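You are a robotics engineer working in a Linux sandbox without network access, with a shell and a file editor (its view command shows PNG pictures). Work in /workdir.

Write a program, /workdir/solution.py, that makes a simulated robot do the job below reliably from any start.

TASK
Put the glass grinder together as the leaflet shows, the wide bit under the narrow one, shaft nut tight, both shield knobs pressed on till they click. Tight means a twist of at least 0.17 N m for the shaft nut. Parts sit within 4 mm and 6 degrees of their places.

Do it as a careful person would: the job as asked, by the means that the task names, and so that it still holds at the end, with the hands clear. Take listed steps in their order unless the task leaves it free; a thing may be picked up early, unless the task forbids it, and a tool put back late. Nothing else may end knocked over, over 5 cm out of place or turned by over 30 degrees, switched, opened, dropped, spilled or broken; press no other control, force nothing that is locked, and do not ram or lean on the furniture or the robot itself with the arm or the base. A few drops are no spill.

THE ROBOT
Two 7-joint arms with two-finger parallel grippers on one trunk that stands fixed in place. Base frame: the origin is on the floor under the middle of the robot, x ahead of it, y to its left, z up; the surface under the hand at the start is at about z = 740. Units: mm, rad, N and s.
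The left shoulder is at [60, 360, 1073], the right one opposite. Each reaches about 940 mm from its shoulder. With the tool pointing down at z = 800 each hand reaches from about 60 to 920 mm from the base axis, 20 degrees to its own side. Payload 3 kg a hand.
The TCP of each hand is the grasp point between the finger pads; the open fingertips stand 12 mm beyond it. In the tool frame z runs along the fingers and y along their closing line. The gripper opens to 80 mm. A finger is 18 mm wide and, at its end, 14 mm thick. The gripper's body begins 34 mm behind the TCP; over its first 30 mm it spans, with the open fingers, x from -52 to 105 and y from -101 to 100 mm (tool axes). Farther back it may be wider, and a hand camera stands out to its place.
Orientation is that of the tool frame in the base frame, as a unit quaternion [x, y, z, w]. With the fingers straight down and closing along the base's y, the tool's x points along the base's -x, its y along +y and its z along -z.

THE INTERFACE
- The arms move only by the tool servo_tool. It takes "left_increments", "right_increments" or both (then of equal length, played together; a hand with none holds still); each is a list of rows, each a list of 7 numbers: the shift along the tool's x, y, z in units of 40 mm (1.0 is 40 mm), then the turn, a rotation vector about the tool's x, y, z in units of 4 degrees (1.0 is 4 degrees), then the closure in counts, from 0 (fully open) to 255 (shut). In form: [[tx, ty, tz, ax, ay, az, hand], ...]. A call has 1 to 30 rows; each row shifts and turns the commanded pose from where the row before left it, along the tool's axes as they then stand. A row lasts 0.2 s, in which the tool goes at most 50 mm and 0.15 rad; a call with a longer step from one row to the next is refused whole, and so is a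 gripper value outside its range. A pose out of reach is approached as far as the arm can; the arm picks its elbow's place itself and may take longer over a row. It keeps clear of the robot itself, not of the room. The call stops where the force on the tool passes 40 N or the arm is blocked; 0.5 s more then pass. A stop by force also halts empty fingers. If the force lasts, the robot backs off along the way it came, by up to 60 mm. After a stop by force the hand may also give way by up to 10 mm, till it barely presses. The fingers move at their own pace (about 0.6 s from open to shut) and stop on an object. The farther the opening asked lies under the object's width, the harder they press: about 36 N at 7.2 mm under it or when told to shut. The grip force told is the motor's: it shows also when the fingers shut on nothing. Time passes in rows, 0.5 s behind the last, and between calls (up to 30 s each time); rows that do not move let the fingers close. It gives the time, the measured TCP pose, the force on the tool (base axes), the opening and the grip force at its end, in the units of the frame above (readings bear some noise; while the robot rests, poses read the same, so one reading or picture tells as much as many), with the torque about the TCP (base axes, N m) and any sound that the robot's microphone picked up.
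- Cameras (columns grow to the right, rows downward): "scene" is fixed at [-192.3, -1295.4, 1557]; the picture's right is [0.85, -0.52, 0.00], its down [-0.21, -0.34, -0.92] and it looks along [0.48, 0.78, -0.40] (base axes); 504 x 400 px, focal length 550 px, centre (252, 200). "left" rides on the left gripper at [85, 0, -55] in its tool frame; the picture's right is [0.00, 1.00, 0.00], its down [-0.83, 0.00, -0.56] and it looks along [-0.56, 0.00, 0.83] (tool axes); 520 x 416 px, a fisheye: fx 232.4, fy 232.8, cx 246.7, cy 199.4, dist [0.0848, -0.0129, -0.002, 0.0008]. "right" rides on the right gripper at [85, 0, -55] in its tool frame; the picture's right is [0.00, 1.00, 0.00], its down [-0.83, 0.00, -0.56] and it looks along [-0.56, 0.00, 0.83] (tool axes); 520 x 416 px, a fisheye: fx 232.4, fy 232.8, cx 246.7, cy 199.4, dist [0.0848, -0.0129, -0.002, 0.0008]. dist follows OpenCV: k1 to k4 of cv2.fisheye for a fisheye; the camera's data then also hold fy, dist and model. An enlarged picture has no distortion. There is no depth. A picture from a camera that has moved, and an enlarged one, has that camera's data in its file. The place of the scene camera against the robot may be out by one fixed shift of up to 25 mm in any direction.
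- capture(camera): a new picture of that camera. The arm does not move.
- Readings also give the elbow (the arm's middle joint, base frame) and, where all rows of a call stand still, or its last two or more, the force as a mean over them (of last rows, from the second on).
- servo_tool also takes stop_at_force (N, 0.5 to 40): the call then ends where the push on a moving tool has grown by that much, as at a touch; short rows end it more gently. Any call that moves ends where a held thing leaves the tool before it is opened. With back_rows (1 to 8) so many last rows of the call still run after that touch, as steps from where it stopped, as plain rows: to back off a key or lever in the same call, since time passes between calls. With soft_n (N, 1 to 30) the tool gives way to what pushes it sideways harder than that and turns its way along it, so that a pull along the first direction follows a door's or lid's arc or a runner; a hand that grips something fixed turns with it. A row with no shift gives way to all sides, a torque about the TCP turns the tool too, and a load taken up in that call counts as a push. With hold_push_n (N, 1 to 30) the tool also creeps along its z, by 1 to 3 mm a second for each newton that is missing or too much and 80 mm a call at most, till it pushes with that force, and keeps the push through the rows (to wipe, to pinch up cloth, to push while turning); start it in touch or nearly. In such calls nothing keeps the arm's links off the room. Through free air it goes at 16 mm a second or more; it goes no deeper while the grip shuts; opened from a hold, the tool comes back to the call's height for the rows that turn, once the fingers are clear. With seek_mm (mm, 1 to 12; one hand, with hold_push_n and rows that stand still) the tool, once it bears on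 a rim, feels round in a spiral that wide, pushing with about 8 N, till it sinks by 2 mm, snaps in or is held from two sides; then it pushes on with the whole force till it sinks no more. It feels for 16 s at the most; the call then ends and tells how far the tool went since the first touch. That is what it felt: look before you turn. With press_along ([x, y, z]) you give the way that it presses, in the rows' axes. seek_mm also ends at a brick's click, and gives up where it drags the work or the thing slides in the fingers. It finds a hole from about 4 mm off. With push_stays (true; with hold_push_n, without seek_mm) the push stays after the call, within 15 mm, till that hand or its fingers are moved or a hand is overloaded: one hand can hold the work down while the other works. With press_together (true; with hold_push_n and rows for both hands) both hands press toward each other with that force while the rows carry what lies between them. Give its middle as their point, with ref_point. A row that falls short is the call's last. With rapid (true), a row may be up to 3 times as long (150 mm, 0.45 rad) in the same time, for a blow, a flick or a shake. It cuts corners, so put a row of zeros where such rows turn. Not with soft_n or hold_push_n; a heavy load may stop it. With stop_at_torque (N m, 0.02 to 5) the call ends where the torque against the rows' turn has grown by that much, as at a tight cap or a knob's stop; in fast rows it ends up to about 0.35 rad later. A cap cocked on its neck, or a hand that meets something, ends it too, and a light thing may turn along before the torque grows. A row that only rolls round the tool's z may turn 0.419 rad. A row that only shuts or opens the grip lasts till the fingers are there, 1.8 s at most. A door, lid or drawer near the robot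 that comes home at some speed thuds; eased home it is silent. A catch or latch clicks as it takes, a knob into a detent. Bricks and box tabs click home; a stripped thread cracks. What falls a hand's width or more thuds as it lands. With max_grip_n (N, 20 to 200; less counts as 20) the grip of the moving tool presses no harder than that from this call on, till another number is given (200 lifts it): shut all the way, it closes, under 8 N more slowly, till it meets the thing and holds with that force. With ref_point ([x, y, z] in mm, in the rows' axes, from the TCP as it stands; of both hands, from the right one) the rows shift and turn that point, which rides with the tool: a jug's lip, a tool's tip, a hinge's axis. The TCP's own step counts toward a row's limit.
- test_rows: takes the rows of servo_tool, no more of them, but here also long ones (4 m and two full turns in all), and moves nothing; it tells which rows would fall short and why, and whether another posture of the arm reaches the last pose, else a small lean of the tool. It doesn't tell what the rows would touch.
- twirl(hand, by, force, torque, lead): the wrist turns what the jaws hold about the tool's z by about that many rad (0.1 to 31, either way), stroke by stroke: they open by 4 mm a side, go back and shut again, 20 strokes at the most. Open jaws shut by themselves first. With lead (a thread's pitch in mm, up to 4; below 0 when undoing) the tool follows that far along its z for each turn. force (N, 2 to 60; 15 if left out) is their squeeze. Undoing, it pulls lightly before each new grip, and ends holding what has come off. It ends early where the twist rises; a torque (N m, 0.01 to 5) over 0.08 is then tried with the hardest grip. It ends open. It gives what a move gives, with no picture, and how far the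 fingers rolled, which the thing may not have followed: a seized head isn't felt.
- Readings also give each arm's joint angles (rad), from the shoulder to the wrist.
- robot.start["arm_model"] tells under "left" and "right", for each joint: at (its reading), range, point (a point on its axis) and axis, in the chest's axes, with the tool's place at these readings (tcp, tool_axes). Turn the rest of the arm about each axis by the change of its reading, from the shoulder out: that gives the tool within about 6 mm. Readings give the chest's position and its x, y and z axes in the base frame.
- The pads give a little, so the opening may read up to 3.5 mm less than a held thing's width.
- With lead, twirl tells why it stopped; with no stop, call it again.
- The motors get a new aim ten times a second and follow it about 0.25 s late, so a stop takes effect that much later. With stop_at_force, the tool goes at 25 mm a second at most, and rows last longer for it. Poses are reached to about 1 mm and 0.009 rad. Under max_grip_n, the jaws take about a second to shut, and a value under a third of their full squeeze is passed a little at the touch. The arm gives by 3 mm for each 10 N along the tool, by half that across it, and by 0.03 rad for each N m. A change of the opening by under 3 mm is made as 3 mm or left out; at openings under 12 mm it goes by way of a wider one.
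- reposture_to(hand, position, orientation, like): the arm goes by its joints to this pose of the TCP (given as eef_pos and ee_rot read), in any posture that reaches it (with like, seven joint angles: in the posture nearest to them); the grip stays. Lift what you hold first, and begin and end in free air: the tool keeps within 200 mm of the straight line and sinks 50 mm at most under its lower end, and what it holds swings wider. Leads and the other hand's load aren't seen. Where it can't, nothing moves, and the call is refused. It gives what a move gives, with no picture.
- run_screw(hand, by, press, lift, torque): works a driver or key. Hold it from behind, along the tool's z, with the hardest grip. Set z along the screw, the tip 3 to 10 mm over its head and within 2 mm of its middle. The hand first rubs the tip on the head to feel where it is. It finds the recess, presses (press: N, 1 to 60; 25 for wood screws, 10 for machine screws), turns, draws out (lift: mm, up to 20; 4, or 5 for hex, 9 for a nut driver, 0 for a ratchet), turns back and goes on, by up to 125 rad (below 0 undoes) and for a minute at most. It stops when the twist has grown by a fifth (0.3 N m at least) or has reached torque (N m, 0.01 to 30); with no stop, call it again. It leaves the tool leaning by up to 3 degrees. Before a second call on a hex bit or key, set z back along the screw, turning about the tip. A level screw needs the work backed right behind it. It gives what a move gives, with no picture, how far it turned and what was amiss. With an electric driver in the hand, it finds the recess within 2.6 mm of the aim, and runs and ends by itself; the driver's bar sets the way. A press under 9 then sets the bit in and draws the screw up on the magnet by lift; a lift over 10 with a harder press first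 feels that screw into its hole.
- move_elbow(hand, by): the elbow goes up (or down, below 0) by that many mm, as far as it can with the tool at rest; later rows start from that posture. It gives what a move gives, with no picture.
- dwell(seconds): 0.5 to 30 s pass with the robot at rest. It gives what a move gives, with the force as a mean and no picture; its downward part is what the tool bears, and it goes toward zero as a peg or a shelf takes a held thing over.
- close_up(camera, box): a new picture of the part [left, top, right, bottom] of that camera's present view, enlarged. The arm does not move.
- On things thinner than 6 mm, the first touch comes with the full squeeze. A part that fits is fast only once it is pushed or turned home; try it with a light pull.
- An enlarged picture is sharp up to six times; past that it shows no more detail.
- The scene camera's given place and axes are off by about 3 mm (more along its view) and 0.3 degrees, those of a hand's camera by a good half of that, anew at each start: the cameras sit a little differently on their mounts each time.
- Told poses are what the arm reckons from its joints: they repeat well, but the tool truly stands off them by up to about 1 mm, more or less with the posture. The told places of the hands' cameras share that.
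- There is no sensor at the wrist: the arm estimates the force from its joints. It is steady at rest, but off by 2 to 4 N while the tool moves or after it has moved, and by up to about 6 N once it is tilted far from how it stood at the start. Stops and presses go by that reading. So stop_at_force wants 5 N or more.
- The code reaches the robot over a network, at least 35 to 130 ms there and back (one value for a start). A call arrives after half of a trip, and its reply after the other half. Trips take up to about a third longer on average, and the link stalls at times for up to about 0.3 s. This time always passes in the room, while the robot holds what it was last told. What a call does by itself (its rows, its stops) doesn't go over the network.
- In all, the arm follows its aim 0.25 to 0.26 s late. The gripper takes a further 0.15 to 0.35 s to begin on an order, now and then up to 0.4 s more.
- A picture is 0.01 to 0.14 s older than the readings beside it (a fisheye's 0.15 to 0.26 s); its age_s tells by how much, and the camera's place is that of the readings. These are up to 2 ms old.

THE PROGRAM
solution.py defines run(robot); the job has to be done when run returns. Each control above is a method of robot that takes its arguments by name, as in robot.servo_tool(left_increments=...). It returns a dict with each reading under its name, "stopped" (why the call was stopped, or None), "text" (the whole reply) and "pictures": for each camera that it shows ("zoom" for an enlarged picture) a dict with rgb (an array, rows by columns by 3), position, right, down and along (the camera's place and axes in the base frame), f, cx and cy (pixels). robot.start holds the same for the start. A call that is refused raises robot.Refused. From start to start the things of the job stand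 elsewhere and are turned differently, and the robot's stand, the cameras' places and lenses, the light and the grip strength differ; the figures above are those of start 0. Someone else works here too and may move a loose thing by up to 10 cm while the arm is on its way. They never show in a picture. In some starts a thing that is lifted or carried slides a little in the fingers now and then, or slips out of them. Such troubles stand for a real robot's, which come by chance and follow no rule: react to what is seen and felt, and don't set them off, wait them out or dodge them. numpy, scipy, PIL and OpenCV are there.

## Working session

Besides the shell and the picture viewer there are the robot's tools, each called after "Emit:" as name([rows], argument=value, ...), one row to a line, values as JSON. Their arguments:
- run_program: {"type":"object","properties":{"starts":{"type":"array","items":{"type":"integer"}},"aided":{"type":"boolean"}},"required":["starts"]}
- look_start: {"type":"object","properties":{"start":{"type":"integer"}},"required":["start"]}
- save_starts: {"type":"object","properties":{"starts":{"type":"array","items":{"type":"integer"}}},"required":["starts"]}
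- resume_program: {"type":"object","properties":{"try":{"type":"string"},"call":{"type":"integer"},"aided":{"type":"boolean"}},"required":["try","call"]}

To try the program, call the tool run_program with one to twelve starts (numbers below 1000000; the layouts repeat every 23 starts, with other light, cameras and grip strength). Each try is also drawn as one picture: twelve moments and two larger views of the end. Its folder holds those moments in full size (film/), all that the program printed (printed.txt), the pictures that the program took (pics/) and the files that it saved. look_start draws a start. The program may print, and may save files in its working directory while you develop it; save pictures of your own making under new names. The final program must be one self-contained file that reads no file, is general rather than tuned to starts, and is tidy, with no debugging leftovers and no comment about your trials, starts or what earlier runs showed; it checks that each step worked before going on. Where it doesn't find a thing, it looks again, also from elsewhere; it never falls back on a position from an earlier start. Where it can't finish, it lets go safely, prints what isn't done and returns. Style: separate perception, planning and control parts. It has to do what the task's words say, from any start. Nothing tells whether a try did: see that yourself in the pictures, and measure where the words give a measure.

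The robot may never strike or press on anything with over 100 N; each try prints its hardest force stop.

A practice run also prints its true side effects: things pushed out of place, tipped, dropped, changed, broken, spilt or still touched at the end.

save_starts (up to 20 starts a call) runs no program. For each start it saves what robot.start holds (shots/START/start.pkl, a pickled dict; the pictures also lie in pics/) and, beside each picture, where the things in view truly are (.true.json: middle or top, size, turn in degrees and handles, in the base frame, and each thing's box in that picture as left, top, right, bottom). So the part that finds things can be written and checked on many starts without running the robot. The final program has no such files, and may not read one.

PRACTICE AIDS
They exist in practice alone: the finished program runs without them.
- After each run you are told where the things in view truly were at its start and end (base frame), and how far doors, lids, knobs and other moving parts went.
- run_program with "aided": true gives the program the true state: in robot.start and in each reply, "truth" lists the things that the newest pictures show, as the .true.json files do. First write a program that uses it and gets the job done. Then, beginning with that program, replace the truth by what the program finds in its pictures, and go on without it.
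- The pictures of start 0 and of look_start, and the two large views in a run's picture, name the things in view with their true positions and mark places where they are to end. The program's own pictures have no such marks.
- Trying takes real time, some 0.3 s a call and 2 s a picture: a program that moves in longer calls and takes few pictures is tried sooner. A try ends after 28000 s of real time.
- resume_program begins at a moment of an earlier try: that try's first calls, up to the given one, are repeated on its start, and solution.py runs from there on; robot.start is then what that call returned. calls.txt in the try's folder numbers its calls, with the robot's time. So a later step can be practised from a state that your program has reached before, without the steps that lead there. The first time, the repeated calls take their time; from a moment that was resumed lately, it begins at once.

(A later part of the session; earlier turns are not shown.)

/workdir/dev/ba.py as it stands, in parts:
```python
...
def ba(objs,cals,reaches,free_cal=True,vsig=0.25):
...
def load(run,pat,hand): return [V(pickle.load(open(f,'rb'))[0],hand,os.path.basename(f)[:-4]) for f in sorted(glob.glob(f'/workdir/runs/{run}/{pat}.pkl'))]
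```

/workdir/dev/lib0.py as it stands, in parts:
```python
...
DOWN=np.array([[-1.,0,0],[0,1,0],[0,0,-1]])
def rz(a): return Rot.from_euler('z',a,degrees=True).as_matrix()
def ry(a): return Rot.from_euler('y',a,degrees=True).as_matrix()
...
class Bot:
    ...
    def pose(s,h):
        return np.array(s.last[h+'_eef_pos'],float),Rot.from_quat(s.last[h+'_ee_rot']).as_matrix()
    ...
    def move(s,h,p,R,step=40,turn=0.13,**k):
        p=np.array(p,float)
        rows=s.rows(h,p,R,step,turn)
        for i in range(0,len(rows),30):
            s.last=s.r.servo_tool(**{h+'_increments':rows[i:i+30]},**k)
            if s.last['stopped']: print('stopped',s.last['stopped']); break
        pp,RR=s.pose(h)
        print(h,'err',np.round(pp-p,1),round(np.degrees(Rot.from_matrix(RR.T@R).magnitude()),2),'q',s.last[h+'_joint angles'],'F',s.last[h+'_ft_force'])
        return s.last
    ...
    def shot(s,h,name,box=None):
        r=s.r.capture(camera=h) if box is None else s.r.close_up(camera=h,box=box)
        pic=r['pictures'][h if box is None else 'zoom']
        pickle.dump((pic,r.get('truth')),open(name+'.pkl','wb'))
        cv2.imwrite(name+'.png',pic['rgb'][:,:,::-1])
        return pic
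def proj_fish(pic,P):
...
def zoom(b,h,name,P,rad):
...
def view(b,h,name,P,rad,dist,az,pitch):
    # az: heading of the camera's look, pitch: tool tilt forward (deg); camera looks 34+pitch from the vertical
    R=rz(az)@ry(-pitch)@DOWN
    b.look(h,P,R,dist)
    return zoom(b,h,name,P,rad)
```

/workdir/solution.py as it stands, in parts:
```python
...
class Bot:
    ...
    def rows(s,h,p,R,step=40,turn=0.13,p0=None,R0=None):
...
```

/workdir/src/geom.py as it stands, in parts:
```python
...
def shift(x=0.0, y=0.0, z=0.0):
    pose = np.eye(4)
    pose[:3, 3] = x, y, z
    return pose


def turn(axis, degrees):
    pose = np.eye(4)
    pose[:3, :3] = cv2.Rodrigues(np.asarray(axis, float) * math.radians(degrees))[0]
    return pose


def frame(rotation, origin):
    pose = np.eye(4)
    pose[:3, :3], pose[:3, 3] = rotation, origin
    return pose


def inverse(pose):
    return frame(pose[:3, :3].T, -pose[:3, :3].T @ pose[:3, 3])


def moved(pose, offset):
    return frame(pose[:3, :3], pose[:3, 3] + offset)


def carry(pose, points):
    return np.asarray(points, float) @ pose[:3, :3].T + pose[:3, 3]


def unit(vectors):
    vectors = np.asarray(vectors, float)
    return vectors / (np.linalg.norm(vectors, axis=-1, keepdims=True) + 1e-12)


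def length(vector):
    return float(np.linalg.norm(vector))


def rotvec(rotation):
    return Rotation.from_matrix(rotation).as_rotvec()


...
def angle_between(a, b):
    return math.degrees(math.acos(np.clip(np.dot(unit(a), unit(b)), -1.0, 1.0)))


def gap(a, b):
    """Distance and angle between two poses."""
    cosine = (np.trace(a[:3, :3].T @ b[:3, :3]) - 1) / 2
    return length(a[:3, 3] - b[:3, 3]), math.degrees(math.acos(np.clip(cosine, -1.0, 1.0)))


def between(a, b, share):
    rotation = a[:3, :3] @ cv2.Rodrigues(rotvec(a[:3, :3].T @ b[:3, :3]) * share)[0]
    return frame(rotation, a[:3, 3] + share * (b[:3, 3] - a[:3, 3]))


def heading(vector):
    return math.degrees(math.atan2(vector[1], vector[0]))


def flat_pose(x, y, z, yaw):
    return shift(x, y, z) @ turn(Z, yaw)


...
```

```bash
cd /workdir; cat $(ls -d runs/* | tail -1)/printed.txt | cut -c1-900
```

```text
left err [-0.4 -0.1  0.3] 0.2 q [-0.084, 0.117, -0.105, 2.492, 0.028, 0.531, -0.215] F [-0.4, 0.2, 1.4]
end of move [524.4 449.9 881.9] 2.1
[439.1 450.4 936.9] [ 565.3   -0.5 -824.9] 0.169 [0 0] 1364.7 261.3 259.4 ['stopped', 'text', '5.87 times; it has an f, cx and cy of its own', 'truth', 'pictures']
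[439.1 450.1 936.8] [ 565.1    0.2 -825.1] 0.167 [-1.26 -4.39] 1364.7 261.3 259.4 
[439.1 450.  936.8] [ 565.     0.4 -825.2] 0.187 [-1.23  0.99] 1364.7 261.3 259.4 
[439.1 450.  936.8] [ 564.9    0.4 -825.2] 0.184 [1.53 0.31] 1364.7 261.3 259.4 
[439.1 449.9 936.9] [ 564.8    0.4 -825.3] 0.162 [-0.15  0.26] 1364.7 261.3 259.4 
dwell [524.6 449.6 881.8] [ 85.39   0.13 -55.27]
left err [ 0.   0.4 -0.3] 0.47 q [0.054, 0.154, -0.166, 2.44, 0.042, 0.552, 0.909] F [-1.6, -0.1, 0.8]
end of move [544.4 416.4 881.3] 6.2
[502.4 342.5 936.7] [ 277.7  491.2 -825.7] 0.164 [0 0] 1364.7 261.3 259.4 
[502.2 342.6 936.7] [ 278.3  490.8 -825.7] 0.165 [1.44 0.46] 1364.7 261.3 259.4 
[502.2 342.6 936.7] [ 278.7  490.6 -825.7] 0.185 [0.83 0.35] 1364.7 261.3 259.4 
[502.2 342.6 936.7] [ 278.9  490.5 -825.7] 0.186 [0.09 0.03] 1364.7 261.3 259.4 
[502.2 342.6 936.7] [ 279.1  490.4 -825.7] 0.183 [0.65 0.13] 1364.7 261.3 259.4 
dwell [544.5 416.3 881.4] [ 84.87   0.21 -55.47]
zero rows
[544.5 416.3 881.4] [-0.501, 0.865, 0.002, 0.0]
[544.5 416.3 881.4] [-0.501, 0.865, 0.002, 0.0]
[544.5 416.3 881.4] [-0.501, 0.865, 0.002, 0.0]
[544.5 416.3 881.4] [-0.501, 0.865, 0.002, 0.0]
steps 0.2
[0. 0. 0.] [ 0.93 -0.19 -0.1 ] [ 0.88 -0.27 -0.  ] [ 0.88 -0.27 -0.  ] [ 0.79 -0.22 -0.  ] [ 0.88 -0.27 -0.  ] -> [ 0.88 -0.27 -0.  ]
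steps 0.5
[ 0.94  0.04 -0.2 ] [ 0.86  0.08 -0.1 ] [1.99 0.24 0.1 ] [1.9  0.29 0.2 ] [3.01 0.23 0.09] [2.98 0.36 0.2 ] -> [2.98 0.36 0.2 ]
steps -0.2
[0. 0. 0.] [0. 0. 0.] [0. 0. 0.] [0. 0. 0.] [0. 0. 0.] [-0.76  0.09 -0.2 ] -> [-0.81  0.   -0.2 ]
steps -0.5
[ 0.09 -0.05 -0.  ] [-1.12  0.06  0.3 ] [-1.03  0.01  0.3 ] [-1.92  0.06  0.1 ] [-1.97 -0.03  0.1 ] [-3.32 -0.17  0.11] -> [-3.24 -0.22  0.11]
z steps
[0.16 0.   9.7 ] [ 0.25 -0.3  19.8 ] [ 0.28 -0.12 30.  ] [ 0.35 -0.06 40.2 ] [ 0.17 -0.44 49.5 ] [ 0.28 -0.53 59.6 ] 
[ 0.52  0.16 50.3 ] [ 0.55  0.28 40.9 ] [ 0.67  0.35 30.1 ] [ 0.46  0.27 19.9 ] [ 0.58  0.34 10.3 ] [0.74 0.49 0.4 ] 
{'stopped': None, 'text': 'left hand would fall short: row 2 (row 2: the arm is stretched; short by 385.0 mm and 0.0 rad; no clear posture reaches the last pose from here)', 'left hand would fall short': 'row 2 (row 2: the arm is stretched; short by 385.0 mm and 0.0 rad; no clear posture reaches the last pose from here)', 'truth': [{'name': 'grinder housing', 'centre': [665.0, 190.0, 815.0], 'size': [240.0, 190.0, 150.0], 'yaw': -1.0, 'tilt': 0, 'foot_top_z': [740.0, 890.0]}, {'name': 'water tray', 'centre': [564.0, 450.0, 755.0], 'size': [180.0, 150.0, 30.0], 'yaw': 41.0, 'tilt': 0, 'foot_top_z': [740.0, 770.0]}, {'name': 'work grid', 'centre': [765.0, 392.0, 748.0], 'size': [89.0, 150.0, 17.0], 'yaw': 8.0, 'tilt': 0, 'foot_top_z': [740.0, 757.0]}, {'name': 'work grid', 'centre': [780.0, 605.0, 748.0], 'size': [89.0, 150.0, 17.0], 'yaw': -29.0, 'tilt': 0, 'foot_top_z': [740.0, 757.0]}, 
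left hand would fall short: row 2 (row 2: joint 7 at its end (1 is at the shoulder); short by 0.0 mm and 0.14 rad; another posture of the arm reaches the last pose)
left hand would fall short: row 1 (row 1: joint 2, 7 at its end (1 is at the shoulder); short by 11.0 mm and 0.785 rad; another posture of the arm reaches the last pose)
{'stopped': None, 'text': 'every row is in reach', 'every row is in reach': '', 'truth': [{'name': 'grinder housing', 'centre': [665.0, 190.0, 815.0], 'size': [240.0, 190.0, 150.0], 'yaw': -1.0, 'tilt': 0, 'foot_top_z': [740.0, 890.0]}, {'name': 'water tray', 'centre': [564.0, 450.0, 755.0], 'size': [180.0, 150.0, 30.0], 'yaw': 41.0, 'tilt': 0, 'foot_top_z': [740.0, 770.0]}, {'name': 'work grid', 'centre': [765.0, 392.0, 748.0], 'size': [89.0, 150.0, 17.0], 'yaw': 8.0, 'tilt': 0, 'foot_top_z': [740.0, 757.0]}, {'name': 'work grid', 'centre': [780.0, 605.0, 748.0], 'size': [89.0, 150.0, 17.0], 'yaw': -29.0, 'tilt': 0, 'foot_top_z': [740.0, 757.0]}, {'name': 'shaft seal', 'centre': [400.0, 170.0, 744.0], 'size': [24.0, 24.0, 8.0], 'yaw': -33.0, 'tilt': 0, 'foot_top_z': [740.0, 747.0]}, {'name': 'wide grinding bit', 'centre': [585.0, -269.0, 752.0], 'size': [25.0, 25.0, 25.0], 'yaw': 155.0,
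left err [0.5 0.7 0.5] 0.16 q [0.202, -0.284, -0.065, 2.436, -0.024, 0.991, 0.152] F [-0.6, 1.0, 0.6]
clock: 50.9
left_eef_pos: [500.1, 400.2, 1049.8]
left_ee_rot: [0.0, 1.0, -0.001, -0.002]
left_ft_force: [-1.1, 0.8, 1.5]
left_moment: [-0.03, 0.13, 0.03]
left_grip_width: 80.1
left_finger_force: 0.0
left_joint angles: [0.38, -0.323, -0.452, 2.44, -0.162, 1.004, 0.037]
left_elbow: [46.0, 405.1, 1395.9]
right_eef_pos: [516.0, -212.3, 1077.5]
right_ee_rot: [-0.001, 1.0, 0.0, 0.0]
right_ft_force: [-1.2, 0.1, -0.6]
right_moment: [-0.05, -0.18, 0.0]
right_grip_width: 80.1
right_finger_force: 0.0
right_joint angles: [0.185, -0.209, 0.122, 2.286, 0.028, 1.063, 0.29]
right_elbow: [71.9, -347.0, 1399.0]
chest position: [0.0, 0.1, 1073.0]
chest axes: [[1.0, 0.0001, 0.0], [-0.0001, 1.0, 0.0], [0.0, 0.0, 1.0]]
```

```bash
cd /workdir/dev && python3 - <<'E'
s=open('lib0.py').read()
s=s.replace("""        pickle.dump((pic,r.get('truth')),open(name+'.pkl','wb'))
        cv2.imwrite(name+'.png',pic['rgb'][:,:,::-1])
""","""        pickle.dump((pic,{k:v for k,v in s.last.items() if k.startswith(h)},h),open(name+'.pkl','wb'))
""")
s=s.replace("""        pp,RR=s.pose(h)
        print(h,'err',""","""        s.last=s.r.dwell(seconds=1.0)
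        pp,RR=s.pose(h)
        if np.linalg.norm(pp-p)>3: print(h,'err',""")
open('lib0.py','w').write(s)
E
cat > e1.py <<'E'
def run(robot):
    b=Bot(robot)
    b.move('right',(450,-400,1080),DOWN)
    H=np.array([665,186,810.])
    for k,(az,pitch) in enumerate([(0,-25),(0,10),(-50,0),(-100,0),(-150,-5),(50,0),(100,0)]):
        view(b,'left','H%d'%k,H,150,300,az,pitch)
        for j,(dx,dy) in enumerate([(-85,-40),(-85,45),(85,-40),(85,45),(0,0)]):
            zoom(b,'left','H%d_%d'%(k,j),H+(dx,dy,40*(j==4)),58)
    T=np.array([564,450,755.])
    for k,(az,pitch) in enumerate([(41,-30),(41,5),(-49,0),(-139,0),(100,0)]):
        view(b,'left','T%d'%k,T,115,230,az,pitch)
        zoom(b,'left','T%d_0'%k,T,45)
        zoom(b,'left','T%d_1'%k,T+rz(41)@np.array([70,55,0]),45)
    G=np.array([765,392,748.])
    for k,(az,pitch) in enumerate([(8,-20),(8,10),(-80,0),(90,0)]):
        view(b,'left','G%d'%k,G,90,200,az,pitch)
        zoom(b,'left','G%d_0'%k,G+rz(8)@np.array([0,40,0]),50)
    S=np.array([563,656,750.])
    for k,(az,pitch) in enumerate([(3,-30),(3,0),(90,0),(-120,0)]):
        view(b,'left','S%d'%k,S,130,240,az,pitch)
        zoom(b,'left','S%d_0'%k,S,50)
        zoom(b,'left','S%d_1'%k,S+rz(3)@np.array([105,0,-8]),45)
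    for h,P in (('left',(400,330,850)),('right',(400,-250,850))):
        b.move(h,np.array(P)+(0,0,150),DOWN);b.move(h,P,DOWN)
        for c in (0,128,200,255,0):
            b.g[h]=c
            robot.servo_tool(**{h+'_increments':[[0,0,0,0,0,0,c]]});b.last=robot.dwell(seconds=0.5)
            w=b.last[h+'_grip_width']
            for sg in (-1,1):
                zoom(b,h,'F%s%d_%d'%(h[0],c,sg+1),np.array(P)+(0,sg*(w/2+6),5),22)
        b.move(h,np.array(P)+(0,0,150),DOWN)
    b.move('left',(450,500,1080),DOWN)
    for n,P,rad,views in [('wb',(585,-269,752),22,[(0,-25),(10,10),(100,0),(-90,0)]),('nb',(544,-246,750),22,[(0,-25),(30,10),(-100,0)]),
        ('nut',(710,-273,748),25,[(0,-25),(60,10),(-60,10)]),('kn',(828,-279,748),25,[(0,-15),(40,10),(-60,10)]),
        ('fe',(700,13,759),65,[(30,-15),(90,15),(60,0)]),('sp',(805,-13,761),35,[(40,0),(80,10)]),('fi',(744,-119,752),35,[(70,-10),(100,0)]),('se',(400,170,744),22,[(60,-10),(60,10),(110,10)])]:
        for k,(az,pitch) in enumerate(views):
            d=200 if n in('se',) else 290
            view(b,'right','%s%d'%(n,k),P,rad,d,az,pitch)
    B=np.array([615,-92,770.])
    for k,(az,pitch) in enumerate([(0,-25),(0,10),(80,5),(-80,5),(-150,0)]):
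        view(b,'right','B%d'%k,B,170,350,az,pitch)
        zoom(b,'right','B%d_0'%k,(672,-156,870),45)
        zoom(b,'right','B%d_1'%k,(672,-156,770),45)
        zoom(b,'right','B%d_2'%k,(672,-50,770),45)
    K=np.array([853,-146,780.])
    for k,(az,pitch) in enumerate([(0,-5),(50,5),(-40,5),(70,10)]):
        view(b,'right','K%d'%k,K,110,320,az,pitch)
        zoom(b,'right','K%d_0'%k,K-(30,0,20),70)
    b.move('right',(650,-250,1100),rz(50)@ry(-20)@DOWN); b.shot('right','L0',[100,60,400,360])
    b.move('right',(750,-350,1100),rz(80)@ry(-25)@DOWN); b.shot('right','L1',[100,60,400,360])
E
cat lib0.py e1.py > ../solution.py
```

```text
(no output)
```

Emit:
run_program(starts=[0], aided=true)

```text
start 0: the program ran to its end; ended at 271 s after 294 calls; force stops 0; side effects: none; picture: runs/008_start0/film.png
truly, at the start (base frame, mm): grinder housing middle [665.0, 190.0, 815.0], turned -1.0 degrees; water tray middle [564.0, 450.0, 755.0], turned 41.0 degrees; work grid middle [765.0, 392.0, 748.0], turned 8.0 degrees; work grid middle [780.0, 605.0, 748.0], turned -29.0 degrees; shaft seal middle [400.0, 170.0, 744.0], turned -33.0 degrees; wide grinding bit middle [585.0, -269.0, 752.0], turned 155.0 degrees; narrow grinding bit middle [544.0, -246.0, 750.0], turned 91.0 degrees; wick sponge middle [805.0, -13.0, 761.0], turned -162.0 degrees; filler block middle [744.0, -119.0, 752.0], turned 79.0 degrees; straight fence middle [700.0, 13.0, 759.0], turned -161.0 degrees; wide splash guard middle [856.0, -191.0, 794.0], turned 3.0 degrees; narrow splash guard middle [850.0, -101.0, 794.0], turned 3.0 degrees; shield post middle [673.0, -129.0, 818.0], turned -91.0 degrees; narrow splash guard middle [853.0, -146.0, 794.0], turned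 3.0 degrees; shield post middle [672.0, -184.0, 818.0], turned -91.0 degrees; eye shield middle [563.0, 656.0, 750.0], turned -177.0 degrees
truly, at the end (base frame, mm): grinder housing middle [665.0, 190.0, 815.0], turned -1.0 degrees; water tray middle [564.0, 450.0, 755.0], turned 41.0 degrees; work grid middle [765.0, 392.0, 748.0], turned 8.0 degrees; work grid middle [780.0, 605.0, 748.0], turned -29.0 degrees; shaft seal middle [400.0, 170.0, 744.0], turned -33.0 degrees; wide grinding bit middle [585.0, -269.0, 752.0], turned 155.0 degrees; narrow grinding bit middle [544.0, -246.0, 750.0], turned 91.0 degrees; wick sponge middle [805.0, -13.0, 761.0], turned -162.0 degrees; filler block middle [744.0, -119.0, 752.0], turned 79.0 degrees; straight fence middle [700.0, 13.0, 759.0], turned -161.0 degrees; wide splash guard middle [856.0, -191.0, 794.0], turned 3.0 degrees; narrow splash guard middle [850.0, -101.0, 794.0], turned 3.0 degrees; shield post middle [673.0, -129.0, 818.0], turned -91.0 degrees; narrow splash guard middle [853.0, -146.0, 794.0], turned 3.0 degrees; shield post middle [672.0, -184.0, 818.0], turned -91.0 degrees; eye shield middle [563.0, 656.0, 750.0], turned -177.0 degrees
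, -3.646] F [-0.5, 0.5, 1.4]
left err [-145.    25.8   38.2] 101.18 q [-1.487, 1.522, 1.609, 2.222, -1.51, 1.571, -3.646] F [-0.8, 0.4, 1.5]
left err [ -7.8 -30.2   0.3] 48.18 q [0.627, 1.513, -1.595, 1.897, 1.504, 1.574, 2.075] F [-2.5, -0.4, 1.1]
left err [ 180.5  339.6 -106.6] 168.18 q [0.627, 1.513, -1.595, 1.897, 1.504, 1.574, 2.075] F [-2.4, -0.3, 1.3]
left err [180.5 339.6  43.4] 168.18 q [0.627, 1.513, -1.595, 1.897, 1.504, 1.574, 2.075] F [-2.6, -0.4, 1.0]
left err [ 180.6  339.6 -106.6] 168.18 q [0.627, 1.511, -1.593, 1.901, 1.508, 1.573, 2.072] F [-0.4, 1.1, 0.9]
left err [ 130.2  169.4 -187.2] 168.18 q [0.627, 1.51, -1.593, 1.902, 1.508, 1.571, 2.072] F [-1.4, -0.5, 1.7]
right err [ 32.5  54.4 -13.6] 89.78 q [-0.955, 1.707, 1.785, 2.086, -1.571, 1.815, -3.644] F [-1.7, -0.5, 0.8]
right err [132.1 109.2  19. ] 117.59 q [-0.955, 1.721, 1.792, 2.091, -1.578, 1.827, -3.643] F [-1.0, -0.7, -0.4]
right err [-138.1   90.9  -11.6] 88.54 q [-0.935, 1.723, 1.792, 2.065, -1.532, 1.82, -3.643] F [-1.7, -1.0, -0.4]
right err [-77.5 186.4  21.2] 147.3 q [-0.935, 1.723, 1.792, 2.066, -1.532, 1.819, -3.639] F [-1.3, -0.9, -0.9]
right err [-77.5  -3.4  21.2] 30.0 q [-0.935, 1.723, 1.792, 2.066, -1.532, 1.819, -3.639] F [-1.4, -0.9, -0.7]
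right err [-221.9   97.5   -9.3] 87.2 q [-0.935, 1.723, 1.792, 2.066, -1.532, 1.819, -3.639] F [-1.5, -0.9, -0.7]
right err [-166.5  168.    21.2] 126.92 q [-0.935, 1.719, 1.791, 2.072, -1.538, 1.819, -3.646] F [-1.9, -0.8, -0.2]
right err [-193.8    4.    21.1] 29.38 q [-0.93, 1.717, 1.791, 2.063, -1.538, 1.817, -3.648] F [-0.9, -0.6, -0.9]
right err [ -96.8 -177.5  -20.4] 116.47 q [-0.923, 1.71, 1.791, 2.059, -1.534, 1.822, -3.643] F [-1.4, -0.9, -0.5]
right err [-122.1  -67.6   20.1] 176.74 q [-0.923, 1.71, 1.789, 2.061, -1.534, 1.82, -3.641] F [-0.7, -1.0, -1.4]
right err [ -82.7 -123.2   -6.5] 146.37 q [-0.923, 1.71, 1.791, 2.061, -1.534, 1.82, -3.641] F [-0.9, -0.9, -1.3]
right err [-166.3 -113.7   -8.2] 126.38 q [-0.922, 1.71, 1.789, 2.058, -1.534, 1.82, -3.641] F [-1.1, -0.3, -1.5]
right err [-207.6  -56.4    8.2] 166.67 q [-0.922, 1.71, 1.789, 2.058, -1.534, 1.82, -3.641] F [-1.1, -0.3, -1.4]
right err [-150.   -15.5  -10.1] 156.18 q [-0.922, 1.71, 1.789, 2.058, -1.534, 1.82, -3.641] F [-0.9, -0.2, -1.3]
right err [ 35.  -35.7   9.1] 4.2 q [-0.108, 1.297, 1.396, 1.747, -1.243, 1.492, 0.457] F [-1.7, 0.0, -0.6]
right err [-50.9  30.8  -4.5] 29.57 q [1.382, 1.461, -1.758, 1.388, 1.457, 1.778, 2.072] F [-1.5, -0.9, -1.4]
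```

```bash
cd /workdir
cd src; cat > kin.py <<'E'
from geom import *

# ======================================================================
# PLANNING: kinematics
# ======================================================================

DOWNWARD = turn(Y, 180)


def tool_pose(position, yaw=0.0, lean=0.0):
    """A hand over a point; its camera looks toward yaw, and lean tips the fingers that way."""
    return shift(*position) @ turn(Z, yaw) @ turn(Y, -lean) @ DOWNWARD


def lean_and_yaw(pose):
    """Splits a hand's orientation into a lean from straight down (rotation vector) and a yaw."""
    axis = np.cross(-Z, pose[:3, 2])
    lean = unit(axis) * math.radians(angle_between(-Z, pose[:3, 2]))
    upright = cv2.Rodrigues(-lean)[0] @ pose[:3, :3]
    return lean, heading(-upright[:, 0])


class Kinematics:
    """One arm's joints, for many poses at a time."""

    def __init__(self, start, hand):
        model = start["arm_model"][hand]
        chest = frame(Rotation.from_matrix(np.transpose(start["chest axes"])).as_matrix(), start["chest position"])
        self.at = np.array(model["at"])
        self.low, self.high = np.transpose(model["range"])
        self.points = carry(chest, model["point"])
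        self.axes = unit(np.array(model["axis"]) @ chest[:3, :3].T)
        self.tool = chest @ frame(Rotation.from_matrix(np.transpose(model["tool_axes"])).as_matrix(), model["tcp"])
        self.skew = np.array([np.cross(np.eye(3), axis) for axis in self.axes])
        self.shoulder = self.points[0]
        self.mirror = float(np.sign(self.axes[0, 2]))

    def forward(self, joints):
        """Tool poses, joint points and joint axes."""
        count = len(joints)
        rotation, origin = np.tile(np.eye(3), (count, 1, 1)), np.zeros((count, 3))
        points, axes = np.zeros((2, count, 7, 3))
        angles = (joints - self.at)[:, :, None, None]
        steps = np.eye(3) + np.sin(angles) * self.skew + (1 - np.cos(angles)) * (self.skew @ self.skew)
        for k in range(7):
            points[:, k] = rotation @ self.points[k] + origin
            axes[:, k] = rotation @ self.axes[k]
            rotation = rotation @ steps[:, k]
            origin = points[:, k] - rotation @ self.points[k]
        poses = np.tile(np.eye(4), (count, 1, 1))
        poses[:, :3, :3] = rotation @ self.tool[:3, :3]
        poses[:, :3, 3] = rotation @ self.tool[:3, 3] + origin
        return poses, points, axes

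    def _converge(self, targets, joints, rounds, pull):
        """Damped least squares; pull draws the elbow toward the plane above the shoulder."""
        lever = 300.0
        for _ in range(rounds):
            poses, points, axes = self.forward(joints)
            error = np.hstack([(targets[:, :3, 3] - poses[:, :3, 3]) / lever,
                               rotvec(targets[:, :3, :3] @ poses[:, :3, :3].transpose(0, 2, 1))])
            jacobian = np.concatenate([np.cross(axes, poses[:, None, :3, 3] - points) / lever, axes], 2)
            wish = np.zeros_like(joints)
            wish[:, 2] = -pull * joints[:, 2]
            rest = error - np.einsum("nji,nj->ni", jacobian, wish)
            square = jacobian.transpose(0, 2, 1) @ jacobian + 2e-3 * np.eye(6)
            step = wish + (jacobian @ np.linalg.solve(square, rest[:, :, None]))[:, :, 0]
            joints = joints + step / np.maximum(1, np.abs(step).max(1, keepdims=True) / 0.35)
            joints[:, :6] = np.clip(joints[:, :6], self.low[:6], self.high[:6])
            joints[:, 3] = np.maximum(joints[:, 3], 0.56)
        return joints, np.linalg.norm(error, axis=1) * lever

    def spare(self, joints):
        """How far the joints are from their ends and from a stretched elbow (rad)."""
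        room = np.minimum(joints - self.low, self.high - joints)
        return np.minimum(room.min(-1), joints[..., 3] - 0.56)

    def solve(self, targets):
        """Elbow-up postures for the poses, and the room that each leaves (negative: out of reach)."""
        targets = np.asarray(targets)
        way = targets[:, :3, 3] - self.shoulder
        bearing = np.arctan2(way[:, 1], way[:, 0])
        yaws = np.radians([lean_and_yaw(pose)[1] for pose in targets])
        joints = np.tile([0.0, 0.35, 0.0, 1.8, 0.0, 1.0, 0.0], (len(targets), 1))
        joints[:, 0], joints[:, 6] = self.mirror * bearing, self.mirror * (bearing - yaws)
        joints, _ = self._converge(targets, joints, 14, 0.5)
        joints, error = self._converge(targets, joints, 8, 0.0)
        middle = (self.low[6] + self.high[6]) / 2
        joints[:, 6] = (joints[:, 6] - middle + math.pi) % (2 * math.pi) - math.pi + middle
        return joints, np.where(error < 1.0, self.spare(joints), -error / 100)

    def track(self, joints, path):
        """The postures along a path of close poses, from a given posture, and the least room on it."""
        postures, room = [], np.inf
        joints = np.array([joints], float)
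        for pose in path:
            joints, _ = self._converge(pose[None], joints, 2, 0.1)
            joints, error = self._converge(pose[None], joints, 2, 0.0)
            postures.append(joints[0])
            room = min(room, self.spare(joints[0]) if error[0] < 4 else -1.0)
        return np.array(postures), room


def straight(a, b, step=40.0, swing=7.0):
    """Poses from a (left out) to b, at most step mm and swing degrees apart."""
    distance, angle = gap(a, b)
    count = max(1, math.ceil(distance / step), math.ceil(angle / swing))
    return [between(a, b, (k + 1) / count) for k in range(count)]


def sweep(a, b, yaw_change, step=40.0, swing=7.0):
    """Like straight, but the hand turns round by about yaw_change degrees."""
    (lean_a, yaw_a), (lean_b, yaw_b) = lean_and_yaw(a), lean_and_yaw(b)
    change = yaw_change + (yaw_b - yaw_a - yaw_change + 180) % 360 - 180
    angle = abs(change) + math.degrees(length(lean_b - lean_a))
    count = max(1, math.ceil(gap(a, b)[0] / step), math.ceil(angle / swing))
    path = []
    for share in (np.arange(count) + 1) / count:
        lean = cv2.Rodrigues(lean_a + share * (lean_b - lean_a))[0]
        rotation = lean @ (turn(Z, yaw_a + share * change) @ DOWNWARD)[:3, :3]
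        path.append(frame(rotation, a[:3, 3] + share * (b[:3, 3] - a[:3, 3])))
    return path


def yaw_change(kinematics, start, end):
    """About how far the hand turns round the vertical between two postures (degrees)."""
    bearings = []
    for joints in (start, end):
        points = kinematics.forward(np.array([joints], float))[1][0]
        bearings.append(heading(points[4] - points[0]) - math.degrees(kinematics.mirror * (joints[6] + joints[4] * 0.5)))
    return bearings[1] - bearings[0]
E
cd ../dev; cat > t_kin.py <<'E'
import sys,pickle,time; sys.path.insert(0,'/workdir/src')
from kin import *
np.set_printoptions(precision=2,suppress=True,linewidth=170)
st=pickle.load(open('../shots/0/start.pkl','rb'))
for h in('left','right'):
    K=Kinematics(st,h)
    sg=1 if h=='left' else -1
    T=[tool_pose((x,sg*y,z),sg*yaw,lean) for x,y,z,yaw,lean in[(572,273,1085,0,0),(665,190,900,-150,0),(665,190,900,90,0),(860,360,800,0,0),(918,209,752,-10,35),(918,209,752,170,-45),(450,100,752,0,45),(450,100,752,90,45),(450,100,752,0,-45),(550,0,752,-90,60),(550,0,752,-180,-45),(400,300,752,90,45)]]
    t=time.time();q,r=K.solve(T);print(time.time()-t);print(np.c_[q,r])
    print([round(lean_and_yaw(t)[1]) for t in T],[round(yaw_change(K,q[0],x)) for x in q])
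    break
import glob
K={h:Kinematics(st,h) for h in('left','right')}
Rn=np.array([[0,1,0],[-.8253,0,-.5647],[-.5647,0,.8253]]).T
seen=set()
for f in sorted(glob.glob('../runs/008_start0/*.pkl')):
    pic,rd,h=pickle.load(open(f,'rb'))
    key=tuple(np.round(np.array(rd[h+'_eef_pos'])/5))
    if key in seen: continue
    seen.add(key)
    if len(seen)%3: continue
    P=K[h].forward(np.array([rd[h+'_joint angles']]))[0][0]
    R=Rotation.from_quat(rd[h+'_ee_rot']).as_matrix();t=np.array(rd[h+'_eef_pos'])
    C=np.stack([pic['right'],pic['down'],pic['along']],1)
    print(h,P[:3,3]-t,R.T@(pic['position']-t),(C@Rn.T).T@(pic['position']-t),np.degrees(rotvec(Rn.T@R.T@C)))
E
python3 t_kin.py
```

```text
0.006364107131958008
[[ 0.17 -0.09  0.    2.14  0.    1.09  0.17  0.89]
 [ 0.27  0.45  0.    1.91  0.    0.78 -2.34  1.13]
 [ 0.27  0.45  0.    1.91  0.    0.78  1.84  0.23]
 [ 0.    1.29 -0.    0.69 -0.    1.17  0.    0.13]
 [ 0.17  1.42  0.    0.8   0.    0.31 -0.    0.24]
 [ 0.17  1.43  0.    0.89  0.    0.04 -3.14  0.3 ]
 [ 1.8   1.12 -0.88  2.63 -0.   -0.58  1.39 -0.02]
 [ 0.78  0.67 -0.01  2.02 -0.59  1.13 -3.49  0.15]
 [ 0.46  0.73  0.    1.9   0.34  1.26  0.24  1.  ]
 [ 0.37  0.76  0.09  1.98  1.73  0.87 -2.7   0.95]
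 [ 1.6   1.12 -0.87  2.2  -0.07 -0.3  -1.82  0.28]
 [ 0.43  0.44 -0.01  2.54 -1.01  0.86 -3.34  0.3 ]]
[0, -150, 90, 0, -10, 170, 0, 90, 0, -90, -180, 90] [0, -150, 90, 0, -10, -190, 43, -261, -4, -131, -146, -245]
right [0.29 0.55 0.24] [ 84.07  -0.26 -55.18] [ 84.16  -0.41 -55.03] [ 0.09 -0.13 -0.1 ]
left [-0.36 -0.36 -0.83] [ 85.11   0.02 -55.83] [ 85.35  -0.01 -55.46] [ 0.25 -0.02  0.01]
left [-0.74  1.17 -0.52] [ 85.57  -0.49 -55.59] [ 85.71  -0.28 -55.36] [ 0.15  0.13 -0.  ]
left [-0.16  0.03 -0.13] [ 85.33   0.14 -55.65] [ 85.45   0.3  -55.46] [ 0.13  0.08 -0.03]
left [-0.52  0.64 -0.27] [ 84.85  -0.26 -55.92] [ 85.14  -0.17 -55.48] [0.29 0.07 0.04]
right [-0.21  1.14  0.03] [ 84.77   1.29 -55.43] [ 84.85   1.27 -55.3 ] [ 0.09 -0.02  0.  ]
right [ 0.02  1.36 -0.82] [ 83.93  -0.29 -54.9 ] [ 84.03  -0.17 -54.74] [ 0.11  0.01 -0.14]
left [0.28 0.45 0.42] [ 85.53   0.02 -55.32] [ 85.62   0.12 -55.19] [ 0.09  0.05 -0.03]
left [0.39 1.18 0.08] [ 84.86   0.42 -55.5 ] [ 85.04   0.27 -55.22] [ 0.19 -0.11 -0.03]
right [ 0.59 -0.55 -0.3 ] [ 85.86   0.69 -55.08] [ 86.03   0.79 -54.83] [0.17 0.08 0.04]
right [-0.02  0.55 -0.37] [ 86.12   0.83 -55.06] [ 86.26   1.01 -54.84] [ 0.15  0.08 -0.08]
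right [-1.01  0.56 -0.04] [ 83.73   0.13 -55.2 ] [ 83.89   0.17 -54.97] [ 0.16  0.01 -0.03]
right [-0.21 -0.14 -0.62] [ 84.12   0.73 -55.17] [ 84.22   0.89 -55.01] [ 0.11  0.07 -0.08]
```

```bash
cd /workdir/dev; cat > t2.py <<'E'
import sys,pickle,glob; sys.path.insert(0,'/workdir/src')
from kin import *
np.set_printoptions(precision=2,suppress=True,linewidth=170)
Rn=np.array([[0,1,0],[-.8253,0,-.5647],[-.5647,0,.8253]]).T
seen=set();D={'left':[],'right':[]}
for f in sorted(glob.glob('../runs/008_start0/*.pkl')):
    pic,rd,h=pickle.load(open(f,'rb'))
    key=tuple(np.round(np.array(rd[h+'_eef_pos'])/5))
    if key in seen: continue
    seen.add(key)
    R=Rotation.from_quat(rd[h+'_ee_rot']).as_matrix();t=np.array(rd[h+'_eef_pos'])
    D[h].append((R,pic['position']-t,t))
for h,d in D.items():
    A=np.vstack([np.hstack([R,np.eye(3)]) for R,_,_ in d]);b=np.concatenate([x for _,x,_ in d])
    x=np.linalg.lstsq(A,b,rcond=None)[0];print(h,len(d),x,(A@x-b).reshape(-1,3).std(0))
    for (R,v,t),r in list(zip(d,(A@x-b).reshape(-1,3)))[:12]: print('   ',t,round(lean_and_yaw(frame(R,t))[1]),r)
E
python3 t2.py
```

```text
left 16 [ 85.13   0.02 -55.25  -0.33   0.13   0.27] [0.13 0.14 0.16]
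    [580.5 669.6 893.3] -168 [-0.31  0.13 -0.3 ]
    [573.8 411.3 889.7] 109 [-0.03  0.19  0.16]
    [759.5 419.9 857.7] -80 [ 0.26 -0.21 -0.07]
    [765.5 364.3 858. ] 90 [-0.    0.04  0.19]
    [ 669.5  185.5 1020.7] 0 [ 0.01 -0.1  -0.01]
    [548.2 186.6 985. ] 0 [-0.06  0.01 -0.08]
    [ 610.8  251.1 1002.9] -50 [0.15 0.28 0.29]
    [ 679.9  268.1 1002.9] -100 [-0.21 -0.13  0.11]
    [ 723.2  220.  1009.3] -150 [ 0.1   0.06 -0.37]
    [ 639.   146.  1004.1] 89 [ 0.07 -0.09 -0.03]
    [ 679.4  102.9 1001.7] 100 [ 0.1  -0.17  0.04]
    [591.6 657.8 898.7] 3 [-0.01  0.14  0.01]
right 24 [ 85.05   0.06 -54.86   0.62   0.98   0.39] [0.16 0.14 0.17]
    [ 611.   -92.5 1030.1] 0 [-0.08  0.05  0.33]
    [463.  -92.1 980. ] 0 [-0.14  0.02  0.29]
    [ 592.4 -222.5  992.3] 80 [ 0.13  0.1  -0.01]
    [592.1  37.9 992.2] -80 [-0.18  0.2  -0.06]
    [661.7  -4.9 999.4] -121 [ 0.37 -0.05  0.08]
    [ 399.8 -249.7  850.2] 0 [0.26 0.17 0.06]
    [ 776.7 -145.9  996.9] 0 [ 0.29 -0.26 -0.14]
    [ 779.2 -233.3  979.2] 50 [ 0.07 -0.16 -0.18]
    [765.1 -71.8 979.4] -40 [-0.11 -0.03 -0.25]
    [ 808.6 -268.5  970. ] 70 [-0.09  0.07  0.17]
    [ 649.9 -250.4 1098.7] 50 [-0.16  0.03 -0.38]
    [ 749.4 -349.  1100.8] 80 [-0.04  0.05 -0.02]
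```

```bash
cd /workdir/dev; cat > lib1.py <<'E'
import pickle
np.set_printoptions(precision=2,suppress=True,linewidth=170)
MOUNT=frame(Rotation.from_matrix(np.array([[0,1,0],[-.8253,0,-.5647],[-.5647,0,.8253]]).T).as_matrix(),(85,0,-55.2))
class Bot:
    def __init__(s,robot):
        s.r=robot; s.last=robot.start; s.g={'left':0,'right':0}
        s.K={h:Kinematics(robot.start,h) for h in s.g}
    def pose(s,h): return frame(Rotation.from_quat(s.last[h+'_ee_rot']).as_matrix(),s.last[h+'_eef_pos'])
    def q(s,h): return np.array(s.last[h+'_joint angles'])
    def send(s,h,path,**k):
        cur=s.pose(h);rows=[]
        for p in path:
            d=inverse(cur)@p;rows.append([float(v) for v in (*(d[:3,3]/40),*(np.degrees(rotvec(d[:3,:3]))/4),s.g[h])]);cur=p
        for i in range(0,len(rows),30):
            s.last=s.r.servo_tool(**{h+'_increments':rows[i:i+30]},**k)
            if s.last['stopped']: break
        return s.last
    def move(s,h,T,dwell=0.7):
        q,room=s.K[h].solve([T])
        if room[0]<0.05: print('unreachable',h,T[:3,3],room); return False
        s.send(h,sweep(s.pose(h),T,yaw_change(s.K[h],s.q(h),q[0])))
        if s.last['stopped']: print('stopped',s.last['stopped'])
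        if dwell: s.last=s.r.dwell(seconds=dwell)
        if gap(s.pose(h),T)[0]>3: print('err',h,gap(s.pose(h),T),s.q(h),q[0])
        return True
    def line(s,h,T,step=40,**k): return s.send(h,straight(s.pose(h),T,step),**k)
    def grip(s,h,w,**k):
        s.g[h]=float(np.clip(255*(1-w/80.1),0,255));s.last=s.r.servo_tool(**{h+'_increments':[[0,0,0,0,0,0,s.g[h]]]},**k);return s.last
    def shot(s,h,name,box=None):
        r=s.r.capture(camera=h) if box is None else s.r.close_up(camera=h,box=box)
        pic=r['pictures'][h if box is None else 'zoom']
        pickle.dump((pic,{k:v for k,v in s.last.items() if k.startswith(h)},h),open(name+'.pkl','wb'))
        return pic
    def zoom(s,h,name,P,rad):
        Q=carry(inverse(s.pose(h)@MOUNT),P);r=np.hypot(*Q[:2])+1e-9;t=np.arctan2(r,Q[2]);k=[0.0848,-0.0129,-0.002,0.0008]
        u,v=np.array([246.7,199.4])+232.5*t*(1+k[0]*t**2+k[1]*t**4+k[2]*t**6+k[3]*t**8)*Q[:2]/r
        w=max(43,232*np.arctan(rad/length(Q)))
        return s.shot(h,name,[int(max(0,u-w)),int(max(0,v-w)),int(min(520,u+w)),int(min(416,v+w))])
    def view(s,h,name,P,rad,dist,az,lean):
        T=tool_pose((0,0,0),az,lean);c=T@MOUNT
        if not s.move(h,moved(T,np.array(P,float)-c[:3,2]*dist-c[:3,3])): return False
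        s.zoom(h,name,P,rad);return True
E
cat > ../dev/build.py <<'E'
import sys,re
mods=sys.argv[1:]
out=[]
for m in mods:
    s=open(m).read()
    s=re.sub(r'^from (geom|kin|parts|vision|survey|plan|control|job|space|scene) import \*\n','',s,flags=re.M)
    out.append(s.strip('\n'))
open('/workdir/solution.py','w').write('\n\n\n'.join(out)+'\n')
E
cat > e1.py <<'E'
def run(robot):
    b=Bot(robot)
    b.move('right',tool_pose((450,-400,1080)))
    H=np.array([665,186,810.])
    for k,(az,pitch) in enumerate([(0,-25),(0,10),(-50,0),(-100,0),(-150,-5),(50,0),(90,0)]):
        if not b.view('left','H%d'%k,H,150,300,az,pitch): continue
        for j,(dx,dy) in enumerate([(-85,-40),(-85,45),(85,-40),(85,45),(0,0)]):
            b.zoom('left','H%d_%d'%(k,j),H+(dx,dy,40*(j==4)),58)
    T=np.array([564,450,755.])
    for k,(az,pitch) in enumerate([(41,-30),(41,5),(-49,0),(-139,0),(100,0)]):
        if not b.view('left','T%d'%k,T,115,230,az,pitch): continue
        b.zoom('left','T%d_0'%k,T,45)
        b.zoom('left','T%d_1'%k,carry(flat_pose(*T,41),[70,55,0]),45)
    G=np.array([765,392,748.])
    for k,(az,pitch) in enumerate([(8,-20),(8,10),(-80,0),(90,0)]):
        if not b.view('left','G%d'%k,G,90,200,az,pitch): continue
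        b.zoom('left','G%d_0'%k,carry(flat_pose(*G,8),[0,40,0]),50)
    S=np.array([563,656,750.])
    for k,(az,pitch) in enumerate([(3,-30),(3,0),(90,0),(-100,0)]):
        if not b.view('left','S%d'%k,S,130,240,az,pitch): continue
        b.zoom('left','S%d_0'%k,S,50)
        b.zoom('left','S%d_1'%k,carry(flat_pose(*S,3),[105,0,-8]),45)
    for h,P in (('left',(400,330,850)),('right',(400,-250,850))):
        b.move(h,tool_pose(np.array(P)+(0,0,150)));b.move(h,tool_pose(P))
        for c in (80,40,16,0,80):
            b.grip(h,c);b.last=robot.dwell(seconds=0.5)
            w=b.last[h+'_grip_width']
            for sg in (-1,1):
                b.zoom(h,'F%s%d_%d'%(h[0],c,sg+1),np.array(P)+(0,sg*(w/2+6),5),22)
        print('fine positioning',h)
        rng=np.random.default_rng(1)
        for trial in range(6):
            goal=tool_pose(np.array(P)+(100,0,50)+rng.uniform(-30,30,3),rng.uniform(-60,60))
            b.move(h,goal);es=[gap(b.pose(h),goal)[0]];e=[b.pose(h)[:3,3]-goal[:3,3]]
            for it in range(3):
                if trial%2: b.send(h,[goal])
                else: b.send(h,[moved(goal,Z*3),moved(goal,Z*3),goal])
                b.last=robot.dwell(seconds=0.5);e.append(b.pose(h)[:3,3]-goal[:3,3])
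            print(trial%2,*e)
        b.move(h,tool_pose(np.array(P)+(0,0,200)))
    b.move('left',tool_pose((450,500,1080)))
    for n,P,rad,views in [('wb',(585,-269,752),22,[(0,-25),(10,10),(100,0),(-80,0)]),('nb',(544,-246,750),22,[(0,-25),(30,10),(-80,0)]),
        ('nut',(710,-273,748),25,[(0,-25),(60,10),(-60,10)]),('kn',(828,-279,748),25,[(0,-15),(40,10),(-60,10)]),
        ('fe',(700,13,759),65,[(30,-15),(90,15),(60,0)]),('sp',(805,-13,761),35,[(40,0),(80,10)]),('fi',(744,-119,752),35,[(70,-10),(100,0)]),('se',(400,170,744),22,[(60,-10),(60,10),(110,10)])]:
        for k,(az,pitch) in enumerate(views):
            d=290
            b.view('right','%s%d'%(n,k),P,rad,d,az,pitch)
    B=np.array([615,-92,770.])
    for k,(az,pitch) in enumerate([(0,-25),(0,10),(80,5),(-70,5),(170,0)]):
        if not b.view('right','B%d'%k,B,170,350,az,pitch): continue
        b.zoom('right','B%d_0'%k,(672,-156,870),45)
        b.zoom('right','B%d_1'%k,(672,-156,770),45)
        b.zoom('right','B%d_2'%k,(672,-50,770),45)
    K=np.array([853,-146,780.])
    for k,(az,pitch) in enumerate([(0,-5),(50,5),(-40,5),(70,10)]):
        if not b.view('right','K%d'%k,K,110,320,az,pitch): continue
        b.zoom('right','K%d_0'%k,K-(30,0,20),70)
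    b.move('right',tool_pose((650,-250,1100),50,20)); b.shot('right','L0',[100,60,400,360])
    b.move('right',tool_pose((750,-350,1100),80,25)); b.shot('right','L1',[100,60,400,360])
    b.move('right',tool_pose((500,-150,1050)))
    for k,(az,dz) in enumerate([(0,0),(90,0),(-90,0)]):
        b.move('right',tool_pose((500,-150,1050),az))
        b.view('left','g%d'%k,(500,-150,1110),170,400,-90,55.6)
        b.zoom('left','g%d_0'%k,(500,-150,1080),70)
        print('g',k,b.pose('right'))
E
python3 build.py ../src/geom.py ../src/kin.py lib1.py e1.py
```

```text
(no output)
```

Emit:
run_program(starts=[0])

```text
start 0: the program ran to its end; ended at 460 s after 409 calls; force stops 1, the hardest at 45 N; side effects: none; picture: runs/009_start0/film.png
truly, at the start (base frame, mm): grinder housing middle [665.0, 190.0, 815.0], turned -1.0 degrees; water tray middle [564.0, 450.0, 755.0], turned 41.0 degrees; work grid middle [765.0, 392.0, 748.0], turned 8.0 degrees; work grid middle [780.0, 605.0, 748.0], turned -29.0 degrees; shaft seal middle [400.0, 170.0, 744.0], turned -33.0 degrees; wide grinding bit middle [585.0, -269.0, 752.0], turned 155.0 degrees; narrow grinding bit middle [544.0, -246.0, 750.0], turned 91.0 degrees; wick sponge middle [805.0, -13.0, 761.0], turned -162.0 degrees; filler block middle [744.0, -119.0, 752.0], turned 79.0 degrees; straight fence middle [700.0, 13.0, 759.0], turned -161.0 degrees; wide splash guard middle [856.0, -191.0, 794.0], turned 3.0 degrees; narrow splash guard middle [850.0, -101.0, 794.0], turned 3.0 degrees; shield post middle [673.0, -129.0, 818.0], turned -91.0 degrees; narrow splash guard middle [853.0, -146.0, 794.0], turned 3.0 degrees; shield post middle [672.0, -184.0, 818.0], turned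 -91.0 degrees; eye shield middle [563.0, 656.0, 750.0], turned -177.0 degrees
truly, at the end (base frame, mm): grinder housing middle [665.0, 190.0, 815.0], turned -1.0 degrees; water tray middle [564.0, 450.0, 755.0], turned 41.0 degrees; work grid middle [765.0, 392.0, 748.0], turned 8.0 degrees; work grid middle [780.0, 605.0, 748.0], turned -29.0 degrees; shaft seal middle [400.0, 170.0, 744.0], turned -33.0 degrees; wide grinding bit middle [585.0, -269.0, 752.0], turned 155.0 degrees; narrow grinding bit middle [544.0, -246.0, 750.0], turned 91.0 degrees; wick sponge middle [805.0, -13.0, 761.0], turned -162.0 degrees; filler block middle [744.0, -119.0, 752.0], turned 79.0 degrees; straight fence middle [700.0, 13.0, 759.0], turned -161.0 degrees; wide splash guard middle [856.0, -191.0, 794.0], turned 3.0 degrees; narrow splash guard middle [850.0, -101.0, 794.0], turned 3.0 degrees; shield post middle [673.0, -129.0, 818.0], turned -91.0 degrees; narrow splash guard middle [853.0, -146.0, 794.0], turned 3.0 degrees; shield post middle [672.0, -184.0, 818.0], turned -91.0 degrees; eye shield middle [563.0, 656.0, 750.0], turned -177.0 degrees
stopped stopped in row 28 (left hand): the force on the tool passed its limit at 45 N (the readings are from after the stop); the commanded pose is now the measured one
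err left (12.072455110145702, 7.990296629960582) [-0.58  0.41  0.01  2.02 -0.04  0.68 -2.15] [-0.59  0.43  0.    1.96  0.    0.75 -2.34]
fine positioning left
0 [-0.11  1.37  0.55] [0.09 0.07 0.25] [ 0.09  0.07 -0.25] [0.09 0.17 0.35]
1 [-0.31  0.2  -0.16] [ 0.49 -0.5  -0.06] [-0.61  0.1   0.04] [ 0.29 -0.1   0.14]
0 [ 0.02 -0.45  0.09] [-0.08 -0.35 -0.31] [ 0.42  0.65 -0.01] [-0.18 -0.65 -0.11]
1 [-0.28  0.19  0.31] [-0.28  0.19  0.31] [-0.08 -0.11 -0.39] [-0.18 -0.11 -0.39]
0 [0.56 0.51 0.69] [ 0.06 -0.49 -0.21] [ 0.26 -0.09  0.19] [-0.74  0.51  0.09]
1 [ 0.68 -0.42 -0.11] [-0.12  0.28  0.09] [-0.32  0.28  0.09] [ 0.18 -0.12 -0.81]
fine positioning right
0 [-0.01 -0.43 -0.55] [-0.01 -0.33 -0.45] [-0.31  0.87  0.85] [ 0.39 -0.23 -0.75]
1 [-0.51 -0.5   0.64] [0.39 0.4  0.14] [-0.21 -0.6   0.34] [ 0.29  0.5  -0.66]
0 [-0.48  0.15 -0.01] [ 0.42 -0.55  0.19] [-0.58  0.05  0.19] [0.92 0.45 0.19]
1 [-1.18 -0.41 -0.49] [0.32 0.19 0.41] [ 0.22 -0.01 -0.59] [ 0.32 -0.11  0.21]
0 [-0.44 -0.29 -0.21] [-0.04  0.21 -0.01] [0.26 0.31 0.49] [-0.44 -0.69 -0.61]
1 [ 0.28  0.48 -0.61] [-0.12 -0.32  0.39] [-0.22 -0.32 -0.61] [0.08 0.58 0.39]
unreachable right [ 799.58 -279.    946.25] [0.]
g 0 [[  -1.      0.01   -0.    499.7 ]
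 [   0.01    1.     -0.   -150.2 ]
 [   0.     -0.     -1.   1050.2 ]
 [   0.      0.      0.      1.  ]]
g 1 [[   0.01   -1.     -0.01  499.7 ]
 [  -1.     -0.01   -0.   -149.7 ]
 [   0.      0.01   -1.   1050.4 ]
 [   0.      0.      0.      1.  ]]
g 2 [[   0.01    1.      0.    500.2 ]
 [   1.     -0.01    0.   -150.  ]
 [   0.      0.     -1.   1049.8 ]
 [   0.      0.      0.      1.  ]]
```

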